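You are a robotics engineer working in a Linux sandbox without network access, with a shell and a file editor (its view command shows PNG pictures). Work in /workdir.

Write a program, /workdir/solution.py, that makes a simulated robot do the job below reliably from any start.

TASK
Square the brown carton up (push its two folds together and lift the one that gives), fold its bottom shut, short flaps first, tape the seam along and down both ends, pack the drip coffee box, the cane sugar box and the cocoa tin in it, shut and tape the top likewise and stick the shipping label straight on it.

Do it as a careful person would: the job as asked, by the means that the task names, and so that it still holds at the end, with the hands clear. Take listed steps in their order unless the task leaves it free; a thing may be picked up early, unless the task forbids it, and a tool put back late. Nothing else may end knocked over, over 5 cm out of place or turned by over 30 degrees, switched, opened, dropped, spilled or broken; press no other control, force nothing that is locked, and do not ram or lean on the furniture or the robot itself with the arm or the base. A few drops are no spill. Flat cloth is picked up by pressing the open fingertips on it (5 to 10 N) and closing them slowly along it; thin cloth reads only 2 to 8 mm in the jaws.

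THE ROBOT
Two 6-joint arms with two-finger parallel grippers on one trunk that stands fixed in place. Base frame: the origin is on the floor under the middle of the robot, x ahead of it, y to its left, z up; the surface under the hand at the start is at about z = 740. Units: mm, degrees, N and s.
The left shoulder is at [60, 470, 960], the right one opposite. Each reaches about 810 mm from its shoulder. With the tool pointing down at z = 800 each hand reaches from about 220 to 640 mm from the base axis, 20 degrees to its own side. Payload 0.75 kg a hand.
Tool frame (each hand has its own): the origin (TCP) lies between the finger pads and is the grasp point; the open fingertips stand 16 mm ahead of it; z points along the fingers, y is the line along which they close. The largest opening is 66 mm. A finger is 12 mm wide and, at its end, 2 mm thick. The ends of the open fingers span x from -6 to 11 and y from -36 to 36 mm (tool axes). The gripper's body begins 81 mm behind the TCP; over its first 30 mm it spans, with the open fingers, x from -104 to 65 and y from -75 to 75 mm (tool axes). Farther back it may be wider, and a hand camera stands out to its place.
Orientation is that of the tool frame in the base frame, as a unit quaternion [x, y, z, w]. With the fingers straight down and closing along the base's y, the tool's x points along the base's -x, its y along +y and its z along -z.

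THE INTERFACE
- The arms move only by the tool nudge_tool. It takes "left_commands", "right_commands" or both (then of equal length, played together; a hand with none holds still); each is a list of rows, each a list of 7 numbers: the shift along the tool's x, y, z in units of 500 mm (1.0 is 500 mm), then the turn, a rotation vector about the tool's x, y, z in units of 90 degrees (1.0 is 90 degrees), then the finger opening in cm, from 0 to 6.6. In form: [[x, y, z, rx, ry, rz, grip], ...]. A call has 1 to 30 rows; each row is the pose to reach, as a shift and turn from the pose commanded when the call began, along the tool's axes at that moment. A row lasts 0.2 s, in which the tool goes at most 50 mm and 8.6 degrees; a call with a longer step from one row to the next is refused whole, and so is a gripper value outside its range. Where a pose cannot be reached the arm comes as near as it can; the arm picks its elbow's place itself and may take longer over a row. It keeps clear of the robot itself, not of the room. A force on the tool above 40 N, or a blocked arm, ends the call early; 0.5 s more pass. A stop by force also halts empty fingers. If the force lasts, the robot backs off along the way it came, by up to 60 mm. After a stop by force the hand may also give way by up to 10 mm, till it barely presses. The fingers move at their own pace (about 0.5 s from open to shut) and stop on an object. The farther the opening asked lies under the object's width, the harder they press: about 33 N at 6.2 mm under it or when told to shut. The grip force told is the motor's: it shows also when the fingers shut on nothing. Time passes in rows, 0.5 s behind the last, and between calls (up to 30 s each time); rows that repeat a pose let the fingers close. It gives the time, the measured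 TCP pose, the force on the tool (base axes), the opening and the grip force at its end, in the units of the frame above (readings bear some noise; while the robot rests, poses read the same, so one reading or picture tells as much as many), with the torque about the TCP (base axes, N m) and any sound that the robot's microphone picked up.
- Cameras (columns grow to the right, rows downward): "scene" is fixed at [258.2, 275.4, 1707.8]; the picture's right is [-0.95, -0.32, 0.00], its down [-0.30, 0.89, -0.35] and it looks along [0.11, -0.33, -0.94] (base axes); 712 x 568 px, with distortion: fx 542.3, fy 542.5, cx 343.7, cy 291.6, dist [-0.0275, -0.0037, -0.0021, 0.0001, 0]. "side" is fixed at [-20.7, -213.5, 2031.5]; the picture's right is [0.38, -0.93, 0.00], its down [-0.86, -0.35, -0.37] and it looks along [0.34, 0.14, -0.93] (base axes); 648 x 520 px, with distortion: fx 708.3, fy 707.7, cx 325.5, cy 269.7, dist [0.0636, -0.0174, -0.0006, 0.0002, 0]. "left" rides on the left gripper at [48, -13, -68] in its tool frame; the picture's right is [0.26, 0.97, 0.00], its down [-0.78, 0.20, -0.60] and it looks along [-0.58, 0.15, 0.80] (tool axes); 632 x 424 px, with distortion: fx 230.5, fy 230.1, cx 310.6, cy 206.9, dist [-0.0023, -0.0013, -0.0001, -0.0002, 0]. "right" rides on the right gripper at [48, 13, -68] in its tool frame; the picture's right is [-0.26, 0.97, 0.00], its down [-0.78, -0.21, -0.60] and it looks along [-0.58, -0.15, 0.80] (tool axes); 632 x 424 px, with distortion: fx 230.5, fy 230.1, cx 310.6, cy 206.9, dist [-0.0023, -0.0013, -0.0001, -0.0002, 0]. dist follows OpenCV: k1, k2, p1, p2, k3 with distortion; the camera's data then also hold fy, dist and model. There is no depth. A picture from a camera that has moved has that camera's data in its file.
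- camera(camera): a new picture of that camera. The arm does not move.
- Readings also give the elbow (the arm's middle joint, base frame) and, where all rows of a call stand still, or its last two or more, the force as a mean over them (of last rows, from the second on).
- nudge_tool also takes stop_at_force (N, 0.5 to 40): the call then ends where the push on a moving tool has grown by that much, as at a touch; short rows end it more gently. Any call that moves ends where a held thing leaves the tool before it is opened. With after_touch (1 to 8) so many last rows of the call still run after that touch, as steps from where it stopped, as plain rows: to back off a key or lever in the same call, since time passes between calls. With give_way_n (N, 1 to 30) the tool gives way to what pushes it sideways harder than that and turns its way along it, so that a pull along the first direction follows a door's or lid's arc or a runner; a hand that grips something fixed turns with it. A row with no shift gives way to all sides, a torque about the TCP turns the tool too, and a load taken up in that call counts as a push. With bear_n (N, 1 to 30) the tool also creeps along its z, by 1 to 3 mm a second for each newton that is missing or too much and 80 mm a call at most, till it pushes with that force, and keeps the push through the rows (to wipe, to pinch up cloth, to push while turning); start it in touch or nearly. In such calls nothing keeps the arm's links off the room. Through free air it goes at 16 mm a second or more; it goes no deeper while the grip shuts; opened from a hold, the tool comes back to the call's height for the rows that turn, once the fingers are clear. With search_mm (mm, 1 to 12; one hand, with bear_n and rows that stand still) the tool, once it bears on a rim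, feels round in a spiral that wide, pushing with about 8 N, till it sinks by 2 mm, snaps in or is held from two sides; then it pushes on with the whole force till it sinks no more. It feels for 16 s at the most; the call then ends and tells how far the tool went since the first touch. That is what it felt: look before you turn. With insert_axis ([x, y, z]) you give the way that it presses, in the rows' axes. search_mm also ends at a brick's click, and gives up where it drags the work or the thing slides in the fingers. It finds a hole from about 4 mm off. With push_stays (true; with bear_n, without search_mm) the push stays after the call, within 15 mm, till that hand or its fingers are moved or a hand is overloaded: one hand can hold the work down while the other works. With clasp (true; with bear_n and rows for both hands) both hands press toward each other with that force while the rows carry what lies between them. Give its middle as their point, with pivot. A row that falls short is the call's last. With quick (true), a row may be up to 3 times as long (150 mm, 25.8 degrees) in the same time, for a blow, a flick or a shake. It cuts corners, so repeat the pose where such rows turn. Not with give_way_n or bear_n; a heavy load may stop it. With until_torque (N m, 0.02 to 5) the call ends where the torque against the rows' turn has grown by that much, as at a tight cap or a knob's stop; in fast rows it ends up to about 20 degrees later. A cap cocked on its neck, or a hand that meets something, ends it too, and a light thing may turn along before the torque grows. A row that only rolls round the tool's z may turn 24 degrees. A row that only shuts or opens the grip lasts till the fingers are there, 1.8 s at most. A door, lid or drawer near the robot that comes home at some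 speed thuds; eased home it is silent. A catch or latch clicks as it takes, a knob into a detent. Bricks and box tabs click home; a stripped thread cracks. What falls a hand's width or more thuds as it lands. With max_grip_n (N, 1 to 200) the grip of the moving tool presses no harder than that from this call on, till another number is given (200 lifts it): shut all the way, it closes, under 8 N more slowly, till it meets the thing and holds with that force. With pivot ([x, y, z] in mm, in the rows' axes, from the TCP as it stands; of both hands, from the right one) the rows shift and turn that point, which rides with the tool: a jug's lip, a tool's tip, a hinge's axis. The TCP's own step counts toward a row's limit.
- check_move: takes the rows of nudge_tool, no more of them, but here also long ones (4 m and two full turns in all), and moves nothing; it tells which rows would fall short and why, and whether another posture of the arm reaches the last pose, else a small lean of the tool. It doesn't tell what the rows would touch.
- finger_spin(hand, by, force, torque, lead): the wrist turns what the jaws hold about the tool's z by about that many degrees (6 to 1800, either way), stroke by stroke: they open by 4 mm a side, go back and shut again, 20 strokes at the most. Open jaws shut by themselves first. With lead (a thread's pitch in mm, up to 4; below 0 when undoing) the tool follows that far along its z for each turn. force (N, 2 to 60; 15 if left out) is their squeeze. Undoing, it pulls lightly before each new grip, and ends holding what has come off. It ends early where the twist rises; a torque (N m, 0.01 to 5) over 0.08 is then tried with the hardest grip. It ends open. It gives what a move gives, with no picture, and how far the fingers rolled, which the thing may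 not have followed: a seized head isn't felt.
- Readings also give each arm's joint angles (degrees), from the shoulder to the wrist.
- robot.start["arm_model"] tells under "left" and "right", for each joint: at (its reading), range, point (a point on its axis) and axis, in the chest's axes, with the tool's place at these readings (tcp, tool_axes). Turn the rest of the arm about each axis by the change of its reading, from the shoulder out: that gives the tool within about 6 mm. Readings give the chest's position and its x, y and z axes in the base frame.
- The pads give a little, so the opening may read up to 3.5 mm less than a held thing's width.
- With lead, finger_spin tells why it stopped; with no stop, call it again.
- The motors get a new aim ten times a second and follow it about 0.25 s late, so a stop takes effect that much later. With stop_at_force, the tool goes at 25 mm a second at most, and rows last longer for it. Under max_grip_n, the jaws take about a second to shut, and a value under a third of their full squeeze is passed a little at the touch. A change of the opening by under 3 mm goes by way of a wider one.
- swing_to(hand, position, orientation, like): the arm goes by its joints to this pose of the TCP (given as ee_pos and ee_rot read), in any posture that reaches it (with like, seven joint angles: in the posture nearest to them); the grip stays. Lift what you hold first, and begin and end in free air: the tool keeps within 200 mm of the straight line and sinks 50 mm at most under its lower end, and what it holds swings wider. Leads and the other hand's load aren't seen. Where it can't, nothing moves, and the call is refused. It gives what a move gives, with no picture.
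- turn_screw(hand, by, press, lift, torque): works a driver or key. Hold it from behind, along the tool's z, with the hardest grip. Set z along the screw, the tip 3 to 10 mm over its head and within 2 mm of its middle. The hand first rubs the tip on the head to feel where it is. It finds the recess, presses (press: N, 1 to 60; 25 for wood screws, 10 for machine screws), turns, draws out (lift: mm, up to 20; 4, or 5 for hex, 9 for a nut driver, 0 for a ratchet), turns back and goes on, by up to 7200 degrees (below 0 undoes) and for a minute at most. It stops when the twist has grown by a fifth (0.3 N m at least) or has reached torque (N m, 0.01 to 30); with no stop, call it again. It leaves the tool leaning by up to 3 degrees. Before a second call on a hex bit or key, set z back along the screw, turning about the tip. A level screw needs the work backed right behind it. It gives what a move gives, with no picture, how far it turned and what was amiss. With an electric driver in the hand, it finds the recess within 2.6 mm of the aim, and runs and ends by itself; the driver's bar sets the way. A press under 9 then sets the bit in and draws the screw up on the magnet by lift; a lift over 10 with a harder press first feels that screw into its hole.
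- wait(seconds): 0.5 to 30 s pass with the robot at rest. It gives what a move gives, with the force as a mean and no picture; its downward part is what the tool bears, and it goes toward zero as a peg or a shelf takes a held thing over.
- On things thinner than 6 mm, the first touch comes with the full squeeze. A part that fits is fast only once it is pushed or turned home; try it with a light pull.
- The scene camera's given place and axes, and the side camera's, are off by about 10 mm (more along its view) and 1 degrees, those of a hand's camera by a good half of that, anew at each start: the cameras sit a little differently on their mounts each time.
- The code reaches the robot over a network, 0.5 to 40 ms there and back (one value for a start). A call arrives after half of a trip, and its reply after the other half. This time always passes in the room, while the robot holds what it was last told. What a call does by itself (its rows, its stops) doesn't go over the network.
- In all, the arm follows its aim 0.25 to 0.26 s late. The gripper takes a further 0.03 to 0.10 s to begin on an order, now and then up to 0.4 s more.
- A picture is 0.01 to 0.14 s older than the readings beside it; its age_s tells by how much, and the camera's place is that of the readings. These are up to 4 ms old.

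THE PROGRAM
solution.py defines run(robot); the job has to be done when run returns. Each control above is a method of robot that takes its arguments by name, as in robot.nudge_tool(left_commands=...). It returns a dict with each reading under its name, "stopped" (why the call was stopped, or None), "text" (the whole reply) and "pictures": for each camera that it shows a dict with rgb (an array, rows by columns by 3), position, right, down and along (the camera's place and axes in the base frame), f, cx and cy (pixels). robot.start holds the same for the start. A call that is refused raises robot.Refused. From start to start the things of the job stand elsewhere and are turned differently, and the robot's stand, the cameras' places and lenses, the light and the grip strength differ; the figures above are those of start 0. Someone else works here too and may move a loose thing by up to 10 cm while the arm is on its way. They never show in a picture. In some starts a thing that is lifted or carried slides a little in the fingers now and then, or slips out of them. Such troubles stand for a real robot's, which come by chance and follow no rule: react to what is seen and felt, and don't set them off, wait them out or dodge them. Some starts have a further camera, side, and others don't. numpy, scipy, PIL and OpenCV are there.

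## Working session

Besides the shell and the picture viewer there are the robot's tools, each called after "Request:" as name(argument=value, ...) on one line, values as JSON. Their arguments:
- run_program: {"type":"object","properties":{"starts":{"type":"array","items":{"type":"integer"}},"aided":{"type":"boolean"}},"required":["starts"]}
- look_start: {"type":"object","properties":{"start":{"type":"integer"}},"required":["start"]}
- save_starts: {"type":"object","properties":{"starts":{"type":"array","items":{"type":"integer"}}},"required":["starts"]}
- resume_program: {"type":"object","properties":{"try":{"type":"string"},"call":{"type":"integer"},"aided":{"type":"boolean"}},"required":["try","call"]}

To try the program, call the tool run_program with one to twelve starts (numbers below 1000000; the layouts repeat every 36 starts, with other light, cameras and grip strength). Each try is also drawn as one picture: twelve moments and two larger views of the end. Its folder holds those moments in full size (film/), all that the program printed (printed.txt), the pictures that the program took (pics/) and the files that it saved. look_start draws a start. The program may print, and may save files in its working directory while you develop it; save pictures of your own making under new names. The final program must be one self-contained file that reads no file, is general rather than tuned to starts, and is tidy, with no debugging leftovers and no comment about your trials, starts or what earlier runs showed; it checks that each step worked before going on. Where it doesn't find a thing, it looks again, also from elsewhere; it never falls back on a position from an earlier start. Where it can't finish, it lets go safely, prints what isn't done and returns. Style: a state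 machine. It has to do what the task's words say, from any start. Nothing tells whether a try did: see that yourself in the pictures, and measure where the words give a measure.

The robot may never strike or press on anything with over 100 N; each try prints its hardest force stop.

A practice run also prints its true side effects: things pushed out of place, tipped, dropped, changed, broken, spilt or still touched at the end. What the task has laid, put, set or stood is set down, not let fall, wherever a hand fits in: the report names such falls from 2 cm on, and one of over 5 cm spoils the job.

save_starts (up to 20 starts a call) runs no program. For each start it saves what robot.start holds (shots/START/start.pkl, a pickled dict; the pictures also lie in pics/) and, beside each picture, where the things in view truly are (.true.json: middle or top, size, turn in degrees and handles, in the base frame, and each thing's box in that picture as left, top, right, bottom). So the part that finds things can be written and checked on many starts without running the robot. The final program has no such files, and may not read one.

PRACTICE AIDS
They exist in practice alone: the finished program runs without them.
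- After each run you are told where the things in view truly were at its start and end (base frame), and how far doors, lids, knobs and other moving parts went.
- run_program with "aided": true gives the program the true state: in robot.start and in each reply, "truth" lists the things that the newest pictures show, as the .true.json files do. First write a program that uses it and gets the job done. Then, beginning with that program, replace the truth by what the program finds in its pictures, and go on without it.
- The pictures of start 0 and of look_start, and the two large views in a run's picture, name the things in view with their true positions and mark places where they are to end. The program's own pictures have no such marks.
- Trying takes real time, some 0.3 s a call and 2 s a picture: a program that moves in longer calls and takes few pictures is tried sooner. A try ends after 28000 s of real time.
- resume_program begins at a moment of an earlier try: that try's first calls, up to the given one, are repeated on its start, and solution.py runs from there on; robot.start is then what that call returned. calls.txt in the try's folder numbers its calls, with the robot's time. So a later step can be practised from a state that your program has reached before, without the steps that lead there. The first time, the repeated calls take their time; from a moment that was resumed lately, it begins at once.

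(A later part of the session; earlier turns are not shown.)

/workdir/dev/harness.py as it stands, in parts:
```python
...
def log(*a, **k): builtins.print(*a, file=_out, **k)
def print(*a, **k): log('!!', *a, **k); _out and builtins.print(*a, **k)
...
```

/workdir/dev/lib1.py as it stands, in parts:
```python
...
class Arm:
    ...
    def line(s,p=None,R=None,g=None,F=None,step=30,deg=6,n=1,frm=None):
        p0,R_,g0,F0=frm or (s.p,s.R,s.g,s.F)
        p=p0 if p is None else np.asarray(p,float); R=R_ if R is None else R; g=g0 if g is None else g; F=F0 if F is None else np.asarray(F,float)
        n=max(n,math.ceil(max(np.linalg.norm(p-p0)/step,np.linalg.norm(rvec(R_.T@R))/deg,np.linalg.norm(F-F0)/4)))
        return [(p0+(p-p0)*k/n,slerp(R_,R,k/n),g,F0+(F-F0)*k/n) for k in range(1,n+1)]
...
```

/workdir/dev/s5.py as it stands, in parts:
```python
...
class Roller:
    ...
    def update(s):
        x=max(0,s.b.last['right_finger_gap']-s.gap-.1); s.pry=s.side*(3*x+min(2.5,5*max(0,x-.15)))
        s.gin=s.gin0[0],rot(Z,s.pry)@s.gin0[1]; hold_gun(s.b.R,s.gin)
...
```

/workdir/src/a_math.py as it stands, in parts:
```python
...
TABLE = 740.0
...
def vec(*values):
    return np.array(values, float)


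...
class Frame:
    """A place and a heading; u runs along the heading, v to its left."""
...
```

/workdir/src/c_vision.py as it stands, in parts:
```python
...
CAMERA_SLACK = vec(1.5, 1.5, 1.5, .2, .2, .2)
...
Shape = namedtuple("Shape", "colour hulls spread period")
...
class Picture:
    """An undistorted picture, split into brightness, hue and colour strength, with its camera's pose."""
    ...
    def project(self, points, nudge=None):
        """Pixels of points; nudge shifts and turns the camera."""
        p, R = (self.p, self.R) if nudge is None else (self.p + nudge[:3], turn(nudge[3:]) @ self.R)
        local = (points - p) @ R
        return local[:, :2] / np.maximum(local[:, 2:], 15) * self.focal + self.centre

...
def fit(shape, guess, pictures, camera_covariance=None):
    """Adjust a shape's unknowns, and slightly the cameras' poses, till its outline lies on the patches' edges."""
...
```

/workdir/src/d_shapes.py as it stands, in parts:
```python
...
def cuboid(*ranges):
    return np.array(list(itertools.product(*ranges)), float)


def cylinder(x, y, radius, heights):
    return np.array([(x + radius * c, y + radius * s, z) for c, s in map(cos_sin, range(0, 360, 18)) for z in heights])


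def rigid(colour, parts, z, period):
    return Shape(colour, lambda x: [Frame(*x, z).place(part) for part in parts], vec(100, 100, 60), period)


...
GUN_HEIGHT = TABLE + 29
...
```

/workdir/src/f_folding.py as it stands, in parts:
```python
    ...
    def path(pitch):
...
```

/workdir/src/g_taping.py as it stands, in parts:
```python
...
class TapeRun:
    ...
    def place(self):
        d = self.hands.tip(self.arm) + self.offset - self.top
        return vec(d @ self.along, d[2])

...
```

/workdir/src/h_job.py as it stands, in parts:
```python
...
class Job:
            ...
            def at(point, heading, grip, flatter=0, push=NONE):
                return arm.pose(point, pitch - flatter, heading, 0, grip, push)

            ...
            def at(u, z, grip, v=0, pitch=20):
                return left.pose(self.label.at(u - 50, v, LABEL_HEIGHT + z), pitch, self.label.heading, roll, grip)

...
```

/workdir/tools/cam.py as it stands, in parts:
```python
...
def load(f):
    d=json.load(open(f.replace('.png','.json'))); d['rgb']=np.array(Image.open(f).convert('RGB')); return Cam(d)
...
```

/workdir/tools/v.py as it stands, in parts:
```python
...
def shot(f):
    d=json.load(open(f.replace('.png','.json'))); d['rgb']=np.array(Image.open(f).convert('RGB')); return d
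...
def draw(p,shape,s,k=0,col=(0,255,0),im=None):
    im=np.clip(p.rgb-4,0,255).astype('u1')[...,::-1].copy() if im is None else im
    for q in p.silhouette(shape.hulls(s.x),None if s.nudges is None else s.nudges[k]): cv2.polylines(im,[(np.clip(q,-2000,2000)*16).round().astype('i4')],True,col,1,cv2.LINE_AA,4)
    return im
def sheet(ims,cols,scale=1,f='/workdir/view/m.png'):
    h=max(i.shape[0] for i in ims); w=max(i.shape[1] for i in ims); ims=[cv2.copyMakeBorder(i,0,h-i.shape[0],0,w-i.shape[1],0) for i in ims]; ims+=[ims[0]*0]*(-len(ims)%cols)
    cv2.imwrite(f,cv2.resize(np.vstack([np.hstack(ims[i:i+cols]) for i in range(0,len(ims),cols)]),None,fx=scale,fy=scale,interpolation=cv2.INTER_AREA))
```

```bash
cd /workdir; for s in 120 5 22; do grep -v "find\|enter\|  m" runs/052_start$s/out.txt | grep -v gunpic | cut -c1-170; done; grep gunpic runs/052_start*/out.txt | awk '{print $3,$4}' | xargs
```

```text
# 0 calibrate t=0 real=0
  = flat [ 418.5 -105.2  -86. ] err [-14.5  16.8   4. ]
  fit [9, 12, 16, 20, 24, 29, 32, 36, 40, 44] q 0.80 [ 427.7 -117.5  -90.5]
  cal left [ 0.2 -0.6  0.7 -0.9  1.1 -2. ] [ 3.3 -4.5 -0.1  0.2 -0.1 -0.6]
  cal right [-0.3 -0.4 -0.1  1.9  1.3  4.4] [-2.4 -2.9  3.8  0.  -0.3 -0.4]
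# 46 survey t=56 real=74
  = drip coffee box [310.  158.1] err [-7.   6.1] -0
  = cane sugar box [400.9 269.5] err [-2.1  6.5] -0
  = cocoa tin [589.9  97.8] err [-9.1  3.8] 0
  = label [519.6 261.5] err [-11.4   3.5] -0.7
  = gun [ 605.9 -499.7] err [1.6 0.1] -4.8
GUN {'name': 'red tape gun', 'centre': [457.0, -458.0, 769.0], 'size': [307.0, 125.0, 58.0], 'yaw': 10.0, 'tilt': 0, 'foot_top_z': [740.0, 798.0], 'handles': [[368.0, -49
  touch left 85 0 tip z 2.0 x-axis z -0.08
  touch left 50 0 tip z 7.9 x-axis z -0.66
  touch left 50 180 tip z 2.5 x-axis z 0.64
  touch right 85 0 tip z 2.3 x-axis z -0.08
  STOP 103 in row 5 (right hand): the force on the tool passed its limit at 48 N (the readings are from
!! survey: stopped in row 5 (right hand): the force on the tool passed its limit at 48 N (the readings are from after the stop); the commanded pose is now the measured on
# 107 survey t=137 real=190
  = drip coffee box [311. 160.] err [-7.  6.] -0
  = cane sugar box [398.7 265.5] err [-4.3  2.5] -0
  = cocoa tin [589.7  98.4] err [-9.3  4.4] -0
  = label [519.5 261.9] err [-11.5   3.9] -0.5
  = gun [ 602.6 -497.1] err [-1.8  2. ] -4.6
GUN {'name': 'red tape gun', 'centre': [457.0, -458.0, 769.0], 'size': [307.0, 125.0, 58.0], 'yaw': 10.0, 'tilt': 0, 'foot_top_z': [740.0, 798.0], 'handles': [[368.0, -49
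  touch left 85 0 tip z 1.9 x-axis z -0.08
  touch left 50 0 tip z 8.9 x-axis z -0.66
  touch left 50 180 tip z 2.5 x-axis z 0.64
  touch right 85 0 tip z 2.2 x-axis z -0.08
  STOP 169 in row 5 (right hand): the force on the tool passed its limit at 52 N (the readings are from
!! survey: stopped in row 5 (right hand): the force on the tool passed its limit at 52 N (the readings are from after the stop); the commanded pose is now the measured on
# 173 survey t=223 real=371
  = drip coffee box [312.3 160.2] err [-6.7  6.2] 0
  = cane sugar box [401.2 269.7] err [-1.8  6.7] -1
  = cocoa tin [590.3  98.1] err [-8.7  4.1] 0
  = label [519.7 261.7] err [-11.3   3.7] -0.5
  = gun [ 602.2 -496.8] err [-2.2  2.2] -4.5
GUN {'name': 'red tape gun', 'centre': [457.0, -458.0, 769.0], 'size': [307.0, 125.0, 58.0], 'yaw': 10.0, 'tilt': 0, 'foot_top_z': [740.0, 798.0], 'handles': [[368.0, -49
  touch left 85 0 tip z 2.0 x-axis z -0.08
  STOP 213 in row 5 (left hand): the force on the tool passed its limit at 41 N (the readings are from 
!! survey: stopped in row 5 (left hand): the force on the tool passed its limit at 41 N (the readings are from after the stop); the commanded pose is now the measured one
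# 219 survey t=278 real=488
  = drip coffee box [310.6 157.9] err [-6.4  5.9] -0
  = cane sugar box [401.2 269.6] err [-1.8  6.6] -1
  = cocoa tin [590.   98.1] err [-9.   4.1] 0
  = label [519.7 261.5] err [-11.3   3.5] -0.4
  = gun [ 602.6 -497.6] err [-1.8  2.1] -4.7
GUN {'name': 'red tape gun', 'centre': [457.0, -458.0, 769.0], 'size': [307.0, 125.0, 58.0], 'yaw': 10.0, 'tilt': 0, 'foot_top_z': [740.0, 798.0], 'handles': [[368.0, -49
  touch left 85 0 tip z 1.9 x-axis z -0.07
  STOP 258 in row 5 (left hand): the force on the tool passed its limit at 41 N (the readings are from 
!! survey: stopped in row 5 (left hand): the force on the tool passed its limit at 41 N (the readings are from after the stop); the commanded pose is now the measured one
!! Not done: squaring the carton, shutting the bottom, taping the bottom, packing the drip coffee box, packing the cane sugar box, packing the cocoa tin, shutting the top
# 264 end t=332 real=611
# 0 calibrate t=0 real=0
  = flat [ 367.3 -181.7  -98.2] err [10.1  5.7  1.1]
  fit [9, 12, 16, 20, 24, 29, 33, 37, 41, 45] q 0.82 [ 358.  -183.6  -99.4]
  cal left [-0.2 -0.8  0.9 -0.3 -0.3 -0.1] [ 4.3  2.  -2.4  0.1 -0.4 -0.4]
  cal right [ 0.3  0.1 -0.5 -0.2  0.   0.7] [ 8.1  6.6 -8.1 -0.5 -0.4  0.7]
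# 47 survey t=59 real=77
  = drip coffee box [415.2 279.2] err [0.2 4.2] -1
  = cane sugar box [419.9 146.8] err [-1.1  2.8] -1
  = cocoa tin [579.3 -52. ] err [-3.7  5. ] -0
  = label [552.3 186.2] err [-6.7  4.2] -0.7
  = gun [ 677.5 -474.5] err [0.7 0.5] -3.6
GUN {'name': 'red tape gun', 'centre': [526.0, -453.0, 769.0], 'size': [307.0, 125.0, 58.0], 'yaw': 16.0, 'tilt': 0, 'foot_top_z': [740.0, 798.0], 'handles': [[441.0, -49
  touch left 85 0 tip z 2.2 x-axis z -0.08
  STOP 89 in row 5 (left hand): the force on the tool passed its limit at 48 N (the readings are from 
!! survey: stopped in row 5 (left hand): the force on the tool passed its limit at 48 N (the readings are from after the stop); the commanded pose is now the measured one
# 95 survey t=118 real=167
  = drip coffee box [415.5 279.2] err [0.5 4.2] -1
  = cane sugar box [420.5 146.6] err [-0.5  2.6] -1
  = cocoa tin [579.6 -51.8] err [-3.4  5.2] -0
  = label [552.2 186.5] err [-6.8  4.5] -0.8
  = gun [ 676.2 -470. ] err [-0.5  2.9] -3.0
GUN {'name': 'red tape gun', 'centre': [526.0, -453.0, 769.0], 'size': [307.0, 125.0, 58.0], 'yaw': 16.0, 'tilt': 0, 'foot_top_z': [740.0, 798.0], 'handles': [[441.0, -49
  touch left 85 0 tip z 2.2 x-axis z -0.08
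  STOP 138 in row 5 (left hand): the force on the tool passed its limit at 44 N (the readings are from 
!! survey: stopped in row 5 (left hand): the force on the tool passed its limit at 44 N (the readings are from after the stop); the commanded pose is now the measured one
# 144 survey t=177 real=282
  = drip coffee box [415.3 279.4] err [0.3 4.4] -1
  = cane sugar box [420.  147.1] err [-1.   3.1] -1
  = cocoa tin [578.9 -51.2] err [-4.1  5.8] 0
  = label [552.2 186.5] err [-6.8  4.5] -0.7
  = gun [ 675.2 -466.2] err [-1.4  4.3] -2.3
GUN {'name': 'red tape gun', 'centre': [526.0, -453.0, 769.0], 'size': [307.0, 125.0, 58.0], 'yaw': 16.0, 'tilt': 0, 'foot_top_z': [740.0, 798.0], 'handles': [[441.0, -49
  touch left 85 0 tip z 2.0 x-axis z -0.08
  STOP 187 in row 5 (left hand): the force on the tool passed its limit at 44 N (the readings are from 
!! survey: stopped in row 5 (left hand): the force on the tool passed its limit at 44 N (the readings are from after the stop); the commanded pose is now the measured one
# 193 survey t=236 real=420
  = drip coffee box [415.2 279.4] err [0.2 4.4] -1
  = cane sugar box [420.  146.9] err [-1.   2.9] -1
  = cocoa tin [579.3 -51.6] err [-3.7  5.4] -0
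  = label [552.1 186.6] err [-6.9  4.6] -0.6
  = gun [ 675.1 -465.9] err [-1.5  4.1] -2.2
GUN {'name': 'red tape gun', 'centre': [526.0, -453.0, 769.0], 'size': [307.0, 125.0, 58.0], 'yaw': 16.0, 'tilt': 0, 'foot_top_z': [740.0, 798.0], 'handles': [[441.0, -49
  touch left 85 0 tip z 2.2 x-axis z -0.08
  STOP 236 in row 5 (left hand): the force on the tool passed its limit at 46 N (the readings are from 
!! survey: stopped in row 5 (left hand): the force on the tool passed its limit at 46 N (the readings are from after the stop); the commanded pose is now the measured one
!! Not done: squaring the carton, shutting the bottom, taping the bottom, packing the drip coffee box, packing the cane sugar box, packing the cocoa tin, shutting the top
# 242 end t=295 real=543
# 0 calibrate t=0 real=0
  = flat [ 493.1 -172.6  -90.5] err [0.8 7.5 0.9]
  fit [9, 12, 16, 20, 24, 28, 31, 35, 39, 43] q 0.88 [ 495.  -173.4  -91.6]
  cal left [-0.1 -0.2  0.3 -2.3  0.9  1.4] [-0.3  0.1  1.3 -0.1  0.1 -0.3]
  cal right [ 1.  -0.2 -0.3 -1.  -1.1  2. ] [ 2.1 -2.5  5.2 -0.2  0.2  0.1]
# 45 survey t=56 real=71
  = drip coffee box [412.4 128.7] err [-0.6  7.7] -0
  = cane sugar box [408.6 293.2] err [0.6 7.2] -1
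  = cocoa tin [521.6 116.4] err [-1.4  7.4] 0
  = label [591.9 271.4] err [-5.1  6.4] -1.3
  = gun [ 676.7 -539.7] err [2.8 8.2] 0.3
GUN {'name': 'red tape gun', 'centre': [525.0, -529.0, 769.0], 'size': [307.0, 125.0, 58.0], 'yaw': 12.0, 'tilt': 0, 'foot_top_z': [740.0, 798.0], 'handles': [[437.0, -56
  touch left 85 0 tip z -0.6 x-axis z -0.07
  STOP 87 in row 5 (left hand): the force on the tool passed its limit at 40 N (the readings are from 
!! survey: stopped in row 5 (left hand): the force on the tool passed its limit at 40 N (the readings are from after the stop); the commanded pose is now the measured one
# 93 survey t=116 real=161
  = drip coffee box [412.4 128.8] err [-0.6  7.8] -0
  = cane sugar box [408.7 293.1] err [0.7 7.1] -1
  = cocoa tin [521.5 116.4] err [-1.5  7.4] -0
  = label [592.6 271.9] err [-4.4  6.9] -0.7
  = gun [ 677.1 -552.6] err [3.1 5.2] -2.5
GUN {'name': 'red tape gun', 'centre': [525.0, -529.0, 769.0], 'size': [307.0, 125.0, 58.0], 'yaw': 12.0, 'tilt': 0, 'foot_top_z': [740.0, 798.0], 'handles': [[437.0, -56
  touch left 85 0 tip z -0.7 x-axis z -0.07
  STOP 136 in row 5 (left hand): the force on the tool passed its limit at 42 N (the readings are from 
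!! survey: stopped in row 5 (left hand): the force on the tool passed its limit at 42 N (the readings are from after the stop); the commanded pose is now the measured one
# 142 survey t=176 real=271
  = drip coffee box [412.3 128.6] err [-0.7  7.6] -0
  = cane sugar box [408.6 293. ] err [0.6 7. ] -1
  = cocoa tin [521.6 115.9] err [-1.4  6.9] -0
  = label [592.4 271.7] err [-4.6  6.7] -0.6
  = gun [ 677.2 -553.2] err [3.2 5.1] -2.7
GUN {'name': 'red tape gun', 'centre': [525.0, -529.0, 769.0], 'size': [307.0, 125.0, 58.0], 'yaw': 12.0, 'tilt': 0, 'foot_top_z': [740.0, 798.0], 'handles': [[437.0, -56
  touch left 85 0 tip z -0.4 x-axis z -0.07
  STOP 185 in row 5 (left hand): the force on the tool passed its limit at 42 N (the readings are from 
!! survey: stopped in row 5 (left hand): the force on the tool passed its limit at 42 N (the readings are from after the stop); the commanded pose is now the measured one
# 191 survey t=237 real=406
  = drip coffee box [412.3 128.6] err [-0.7  7.6] -0
  = cane sugar box [408.4 293.1] err [0.4 7.1] -1
  = cocoa tin [521.6 116. ] err [-1.4  7. ] 0
  = label [591.4 271. ] err [-5.6  6. ] -1.3
  = gun [ 677.2 -552.8] err [3.3 5.2] -2.6
GUN {'name': 'red tape gun', 'centre': [525.0, -529.0, 769.0], 'size': [307.0, 125.0, 58.0], 'yaw': 12.0, 'tilt': 0, 'foot_top_z': [740.0, 798.0], 'handles': [[437.0, -56
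  touch left 85 0 tip z -0.7 x-axis z -0.07
  STOP 234 in row 5 (left hand): the force on the tool passed its limit at 42 N (the readings are from 
!! survey: stopped in row 5 (left hand): the force on the tool passed its limit at 42 N (the readings are from after the stop); the commanded pose is now the measured one
!! Not done: squaring the carton, shutting the bottom, taping the bottom, packing the drip coffee box, packing the cane sugar box, packing the cocoa tin, shutting the top
# 240 end t=298 real=530
58 True 62 True 66 True 66 False 69 True 73 True 76 True 124 True 128 True 132 True 132 False 135 True 139 True 142 True 187 True 191 True 195 True 195 False 198 True 202 True 205 True 232 True 236 True 240 True 240 False 243 True 247 True 250 True 57 True 61 True 65 True 69 True 72 True 76 True 79 True 106 True 110 True 114 True 118 True 121 True 125 True 128 True 155 True 159 True 163 True 167 True 170 True 174 True 177 True 204 True 208 True 212 True 216 True 219 True 223 True 226 True 59 True 63 True 67 True 71 True 74 True 78 True 81 True 108 True 112 True 116 True 120 True 123 True 127 True 130 True 157 True 161 True 165 True 169 True 172 True 176 True 179 True 206 True 210 True 214 True 218 True 221 True 225 True 228 True
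```

```bash
cd /workdir; grep -B7 -A1 "STOP 87" runs/052_start22/out.txt | cut -c1-120; grep -B4 -A1 "STOP 103" runs/052_start120/out.txt | cut -c1-120; python3 - <<'E'
import pickle
L,P=pickle.load(open('/workdir/runs/052_start22/log.pkl','rb'))
for n,name,r in L:
    if n in(85,86,87): print(n,name,r['left_joint angles'],r['left_ee_pos'],r['left_contact_force'],r['left_ft_torque'])
E
```

```text
  enter 79 left room 14 option [0] [13 24 93  0 58  0]
   m81 l [510 373 755] e[0 3 0] F[1 0 1] g0 lw=2 rw=2
   m82 l [505 374 740] e[-5  4  0] F[-5  2 18] g0 lw=2 rw=2
  touch left 85 0 tip z -0.6 x-axis z -0.07
   m84 l [511 374 861] e[1 4 1] F[-1  1 -3] g0 rw=2
  enter 84 left room 14 option [0] [ 13  11 126   0   3   0]
   m86 l [509 372 756] e[-1  2  1] F[-2  0  2] g0 lw=2 rw=2
  STOP 87 in row 5 (left hand): the force on the tool passed its limit at 40 N (the readings are from 
   m87 l [508 372 745] e[0 0 0] F[0 1 1] g0 lw=2 rw=2
  touch right 85 0 tip z 2.3 x-axis z -0.08
   m100 r [ 410 -352  861] e[ 0 -2  1] F[ 0  1 -2] g0 lw=2 rw=2
  enter 100 right room 14 option [0] [ 19  -2 145   0  -2   0]
   m102 r [ 407 -348  756] e[-3  2  1] F[-1 -1  2] g0 lw=2 rw=2
  STOP 103 in row 5 (right hand): the force on the tool passed its limit at 48 N (the readings are from
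   m103 r [ 406 -350  749] e[-1  0  1] F[-2 -2  4] g0 lw=2 rw=2
85 swing_to [12.5, 11.2, 0.0, 125.0, 2.5, 3.0, -2.0] [504.0, 371.2, 875.3] [4.4, -0.4, -2.2] [0.02, 0.08, 0.0]
86 nudge_tool [12.4, 28.9, 0.0, 126.4, 1.9, -16.5, -1.5] [503.7, 374.1, 770.8] [-2.1, 0.2, 1.5] [0.05, 0.01, 0.01]
87 nudge_tool [12.6, 30.8, 0.0, 126.4, 2.9, -18.4, -2.4] [502.5, 374.2, 760.5] [-0.3, 0.7, 0.6] [0.0, 0.09, 0.01]
```

```bash
cd /workdir; cat >> tools/v.py <<'E'
def runpic(run,n):
    f=glob.glob(f'/workdir/runs/{run}/pics/{n+1:03d}_*.png')[0]; P={k:(p,R) for k,p,R in pickle.load(open(f'/workdir/runs/{run}/log.pkl','rb'))[1]}
    p=Picture(shot(f),*P[n],CAMERA_SLACK); p.n=n; return p
def truth(run,n):
    T={}
    for k,_,r in pickle.load(open(f'/workdir/runs/{run}/log.pkl','rb'))[0]:
        t=r.get('truth') or []; t=t['things'] if isinstance(t,dict) else t
        if k<=n: T.update({x['name']:x for x in t})
    return T
E
cat > /tmp/a.py <<'E'
exec(open('/workdir/tools/v.py').read())
run='052_start5'; g=truth(run,60)['red tape gun']; print(g); F=Frame(*g['centre'][:2],g['yaw']); F=Frame(*F.at(141.5,-50.5)[:2],g['yaw'])
ims=[]
for n in(57,61,69,72,76,79):
    p=runpic(run,n)
    # rectified at the height of the roll's top
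    z=TABLE+53; uu,vv=np.meshgrid(np.arange(-320,40,.6),np.arange(150,-60,-.6)); q=p.project(F.place(np.c_[uu.ravel(),vv.ravel(),np.full(uu.size,z)])).astype('f4').reshape(*uu.shape,2)
    im=cv2.remap(np.clip(p.rgb,0,255).astype('u1')[...,::-1].copy(),q[...,0],q[...,1],cv2.INTER_CUBIC)
    for u in range(-300,40,50): cv2.line(im,(int((u+320)/.6),0),(int((u+320)/.6),999),(0,255,0) if u else (255,0,0),1)
    for v in range(-50,150,50): cv2.line(im,(0,int((150-v)/.6)),(999,int((150-v)/.6)),(0,255,0) if v else (255,0,0),1)
    ims.append(im)
sheet(ims,2)
E
python3 /tmp/a.py
```

```text
{'name': 'red tape gun', 'centre': [526.0, -453.0, 769.0], 'size': [307.0, 125.0, 58.0], 'yaw': 16.0, 'tilt': 0, 'foot_top_z': [740.0, 798.0], 'handles': [[441.0, -495.0, 769.0]]}Traceback (most recent call last):
  File "/tmp/a.py", line 5, in <module>
    p=runpic(run,n)
  File "<string>", line 18, in runpic
IndexError: list index out of range
```

View /workdir/view/m.png

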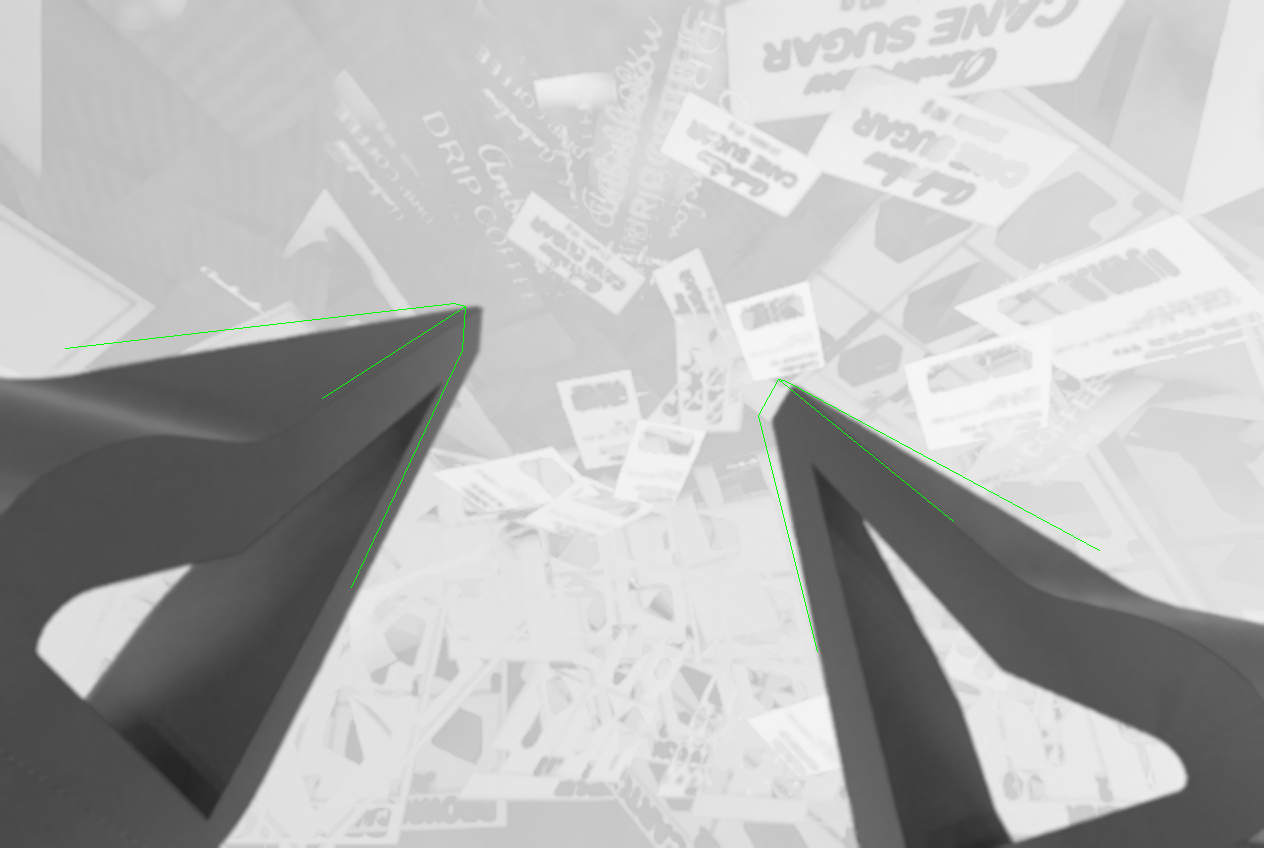

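```bash
cd /workdir; ls runs/052_start5/pics/*.png | xargs -n1 basename | xargs | cut -c1-500; ls runs/052_start5/see* | xargs -n1 basename | xargs | cut -c1-300
```

```text
000_left.png 000_right.png 000_scene.png 000_side.png 006_right.png 010_left.png 014_left.png 019_left.png 024_left.png 029_left.png 035_right.png 039_right.png 044_right.png 049_right.png 054_right.png 060_left.png 064_left.png 067_right.png 071_right.png 076_right.png 080_right.png 085_right.png 089_right.png 094_right.png 097_right.png 119_left.png 122_left.png 126_right.png 129_right.png 134_right.png 139_right.png 143_right.png 147_right.png 151_right.png 154_right.png 175_left.png 178_left
see_0005.jpg see_0009.jpg see_0012.jpg see_0016.jpg see_0020.jpg see_0024.jpg see_0029.jpg see_0033.jpg see_0037.jpg see_0041.jpg see_0045.jpg see_0050.jpg see_0056.jpg see_0099.jpg see_0105.jpg see_0148.jpg see_0154.jpg see_0197.jpg see_0203.jpg
```

```bash
cd /workdir; python3 - <<'E'
s=open('tools/v.py').read()
s=s.replace("""f=glob.glob(f'/workdir/runs/{run}/pics/{n+1:03d}_*.png')[0]; P={k:(p,R) for k,p,R in pickle.load(open(f'/workdir/runs/{run}/log.pkl','rb'))[1]}""",
"""L,P=pickle.load(open(f'/workdir/runs/{run}/log.pkl','rb')); P={k:(p,R) for k,p,R in P}; ns=[k for k,name,_ in L if name=='camera']
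    f=sorted(glob.glob(f'/workdir/runs/{run}/pics/*.png'),key=lambda f:int(os.path.basename(f).split('_')[0]))[ns.index(n)-len(ns)]""")
open('tools/v.py','w').write(s)
E
python3 /tmp/a.py && echo ok
```

```text
{'name': 'red tape gun', 'centre': [526.0, -453.0, 769.0], 'size': [307.0, 125.0, 58.0], 'yaw': 16.0, 'tilt': 0, 'foot_top_z': [740.0, 798.0], 'handles': [[441.0, -495.0, 769.0]]}Traceback (most recent call last):
  File "/tmp/a.py", line 5, in <module>
    p=runpic(run,n)
  File "<string>", line 19, in runpic
ValueError: 57 is not in list
```

```bash
cd /workdir; sed -i 's/(57,61,69,72,76,79)/(59,63,71,74,78,81)/' /tmp/a.py; python3 /tmp/a.py >/dev/null && echo ok
```

```text
ok
```

View /workdir/view/m.png

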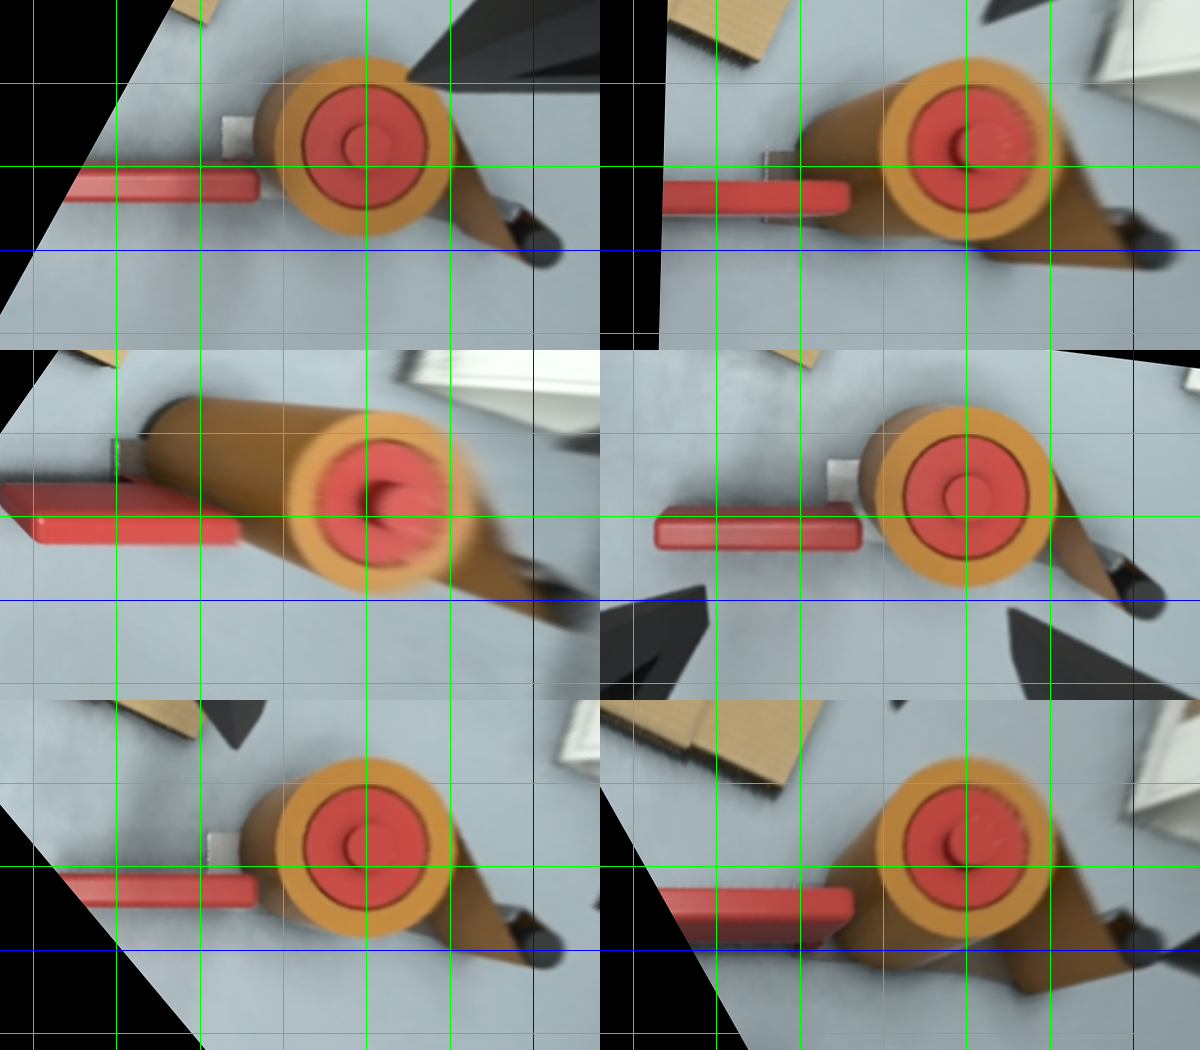

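```bash
cd /workdir; cat > /tmp/a.py <<'E'
exec(open('/workdir/tools/v.py').read())
def parts(m):
    a,b,v,w,h,hz,r=m
    return [cuboid((a,b),(v-w,v+w),(-h,h)),cylinder(-106,60,r,(hz,))]
S=Shape('red',lambda x:[Frame(*x[:3],GUN_HEIGHT).place(p) for p in parts(x[3:])],vec(100,100,60,*[8]*7),360)
ims=[]
for run,ns in(('052_start5',(59,63,71,74,78,81)),('052_start120',(58,62,66,69,73,76)),('052_start22',(57,61,65,69,72,76,79))):
    g=truth(run,60)['red tape gun']; F=Frame(*g['centre'][:2],g['yaw']); F=Frame(*F.at(141.5,-50.5)[:2],g['yaw'])
    P=[runpic(run,n) for n in ns]; r=fit(S,np.r_[F.origin[:2],F.heading,-295,-170,36,10,15,25,37],P); print(r.x[:3]-np.r_[F.origin[:2],F.heading],r.x[3:],r.quality)
    if run.endswith('t5'):
        for k in (1,3,4,5):
            im=draw(P[k],S,r,k); im=draw(P[k],rigid('card',[cylinder(-106,60,54,(-25,25)),cylinder(0,0,12,(-25,25))],GUN_HEIGHT,360),r._replace(x=r.x[:3]),k,(255,0,0),im)
            c=P[k].project(F.at(-100,40,770)[None])[0].astype(int); ims.append(cv2.resize(cv2.getRectSubPix(im,(200,170),c.astype(float)),None,fx=2.5,fy=2.5,interpolation=cv2.INTER_CUBIC))
sheet(ims,2)
E
python3 /tmp/a.py
```

```text
[ 4.7  1.4 -0.3] [-294.  -165.5   33.2   10.2   14.2   25.3   38.3] 0.9389312977099237
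[-0.6  1.3 -0.7] [-296.4 -165.7   33.2   10.5   13.5   25.5   38.8] 0.9393939393939394
[9.3 4.5 0.1] [-295.6 -166.    33.2   10.4   13.8   25.1   38.6] 0.9142857142857143
```

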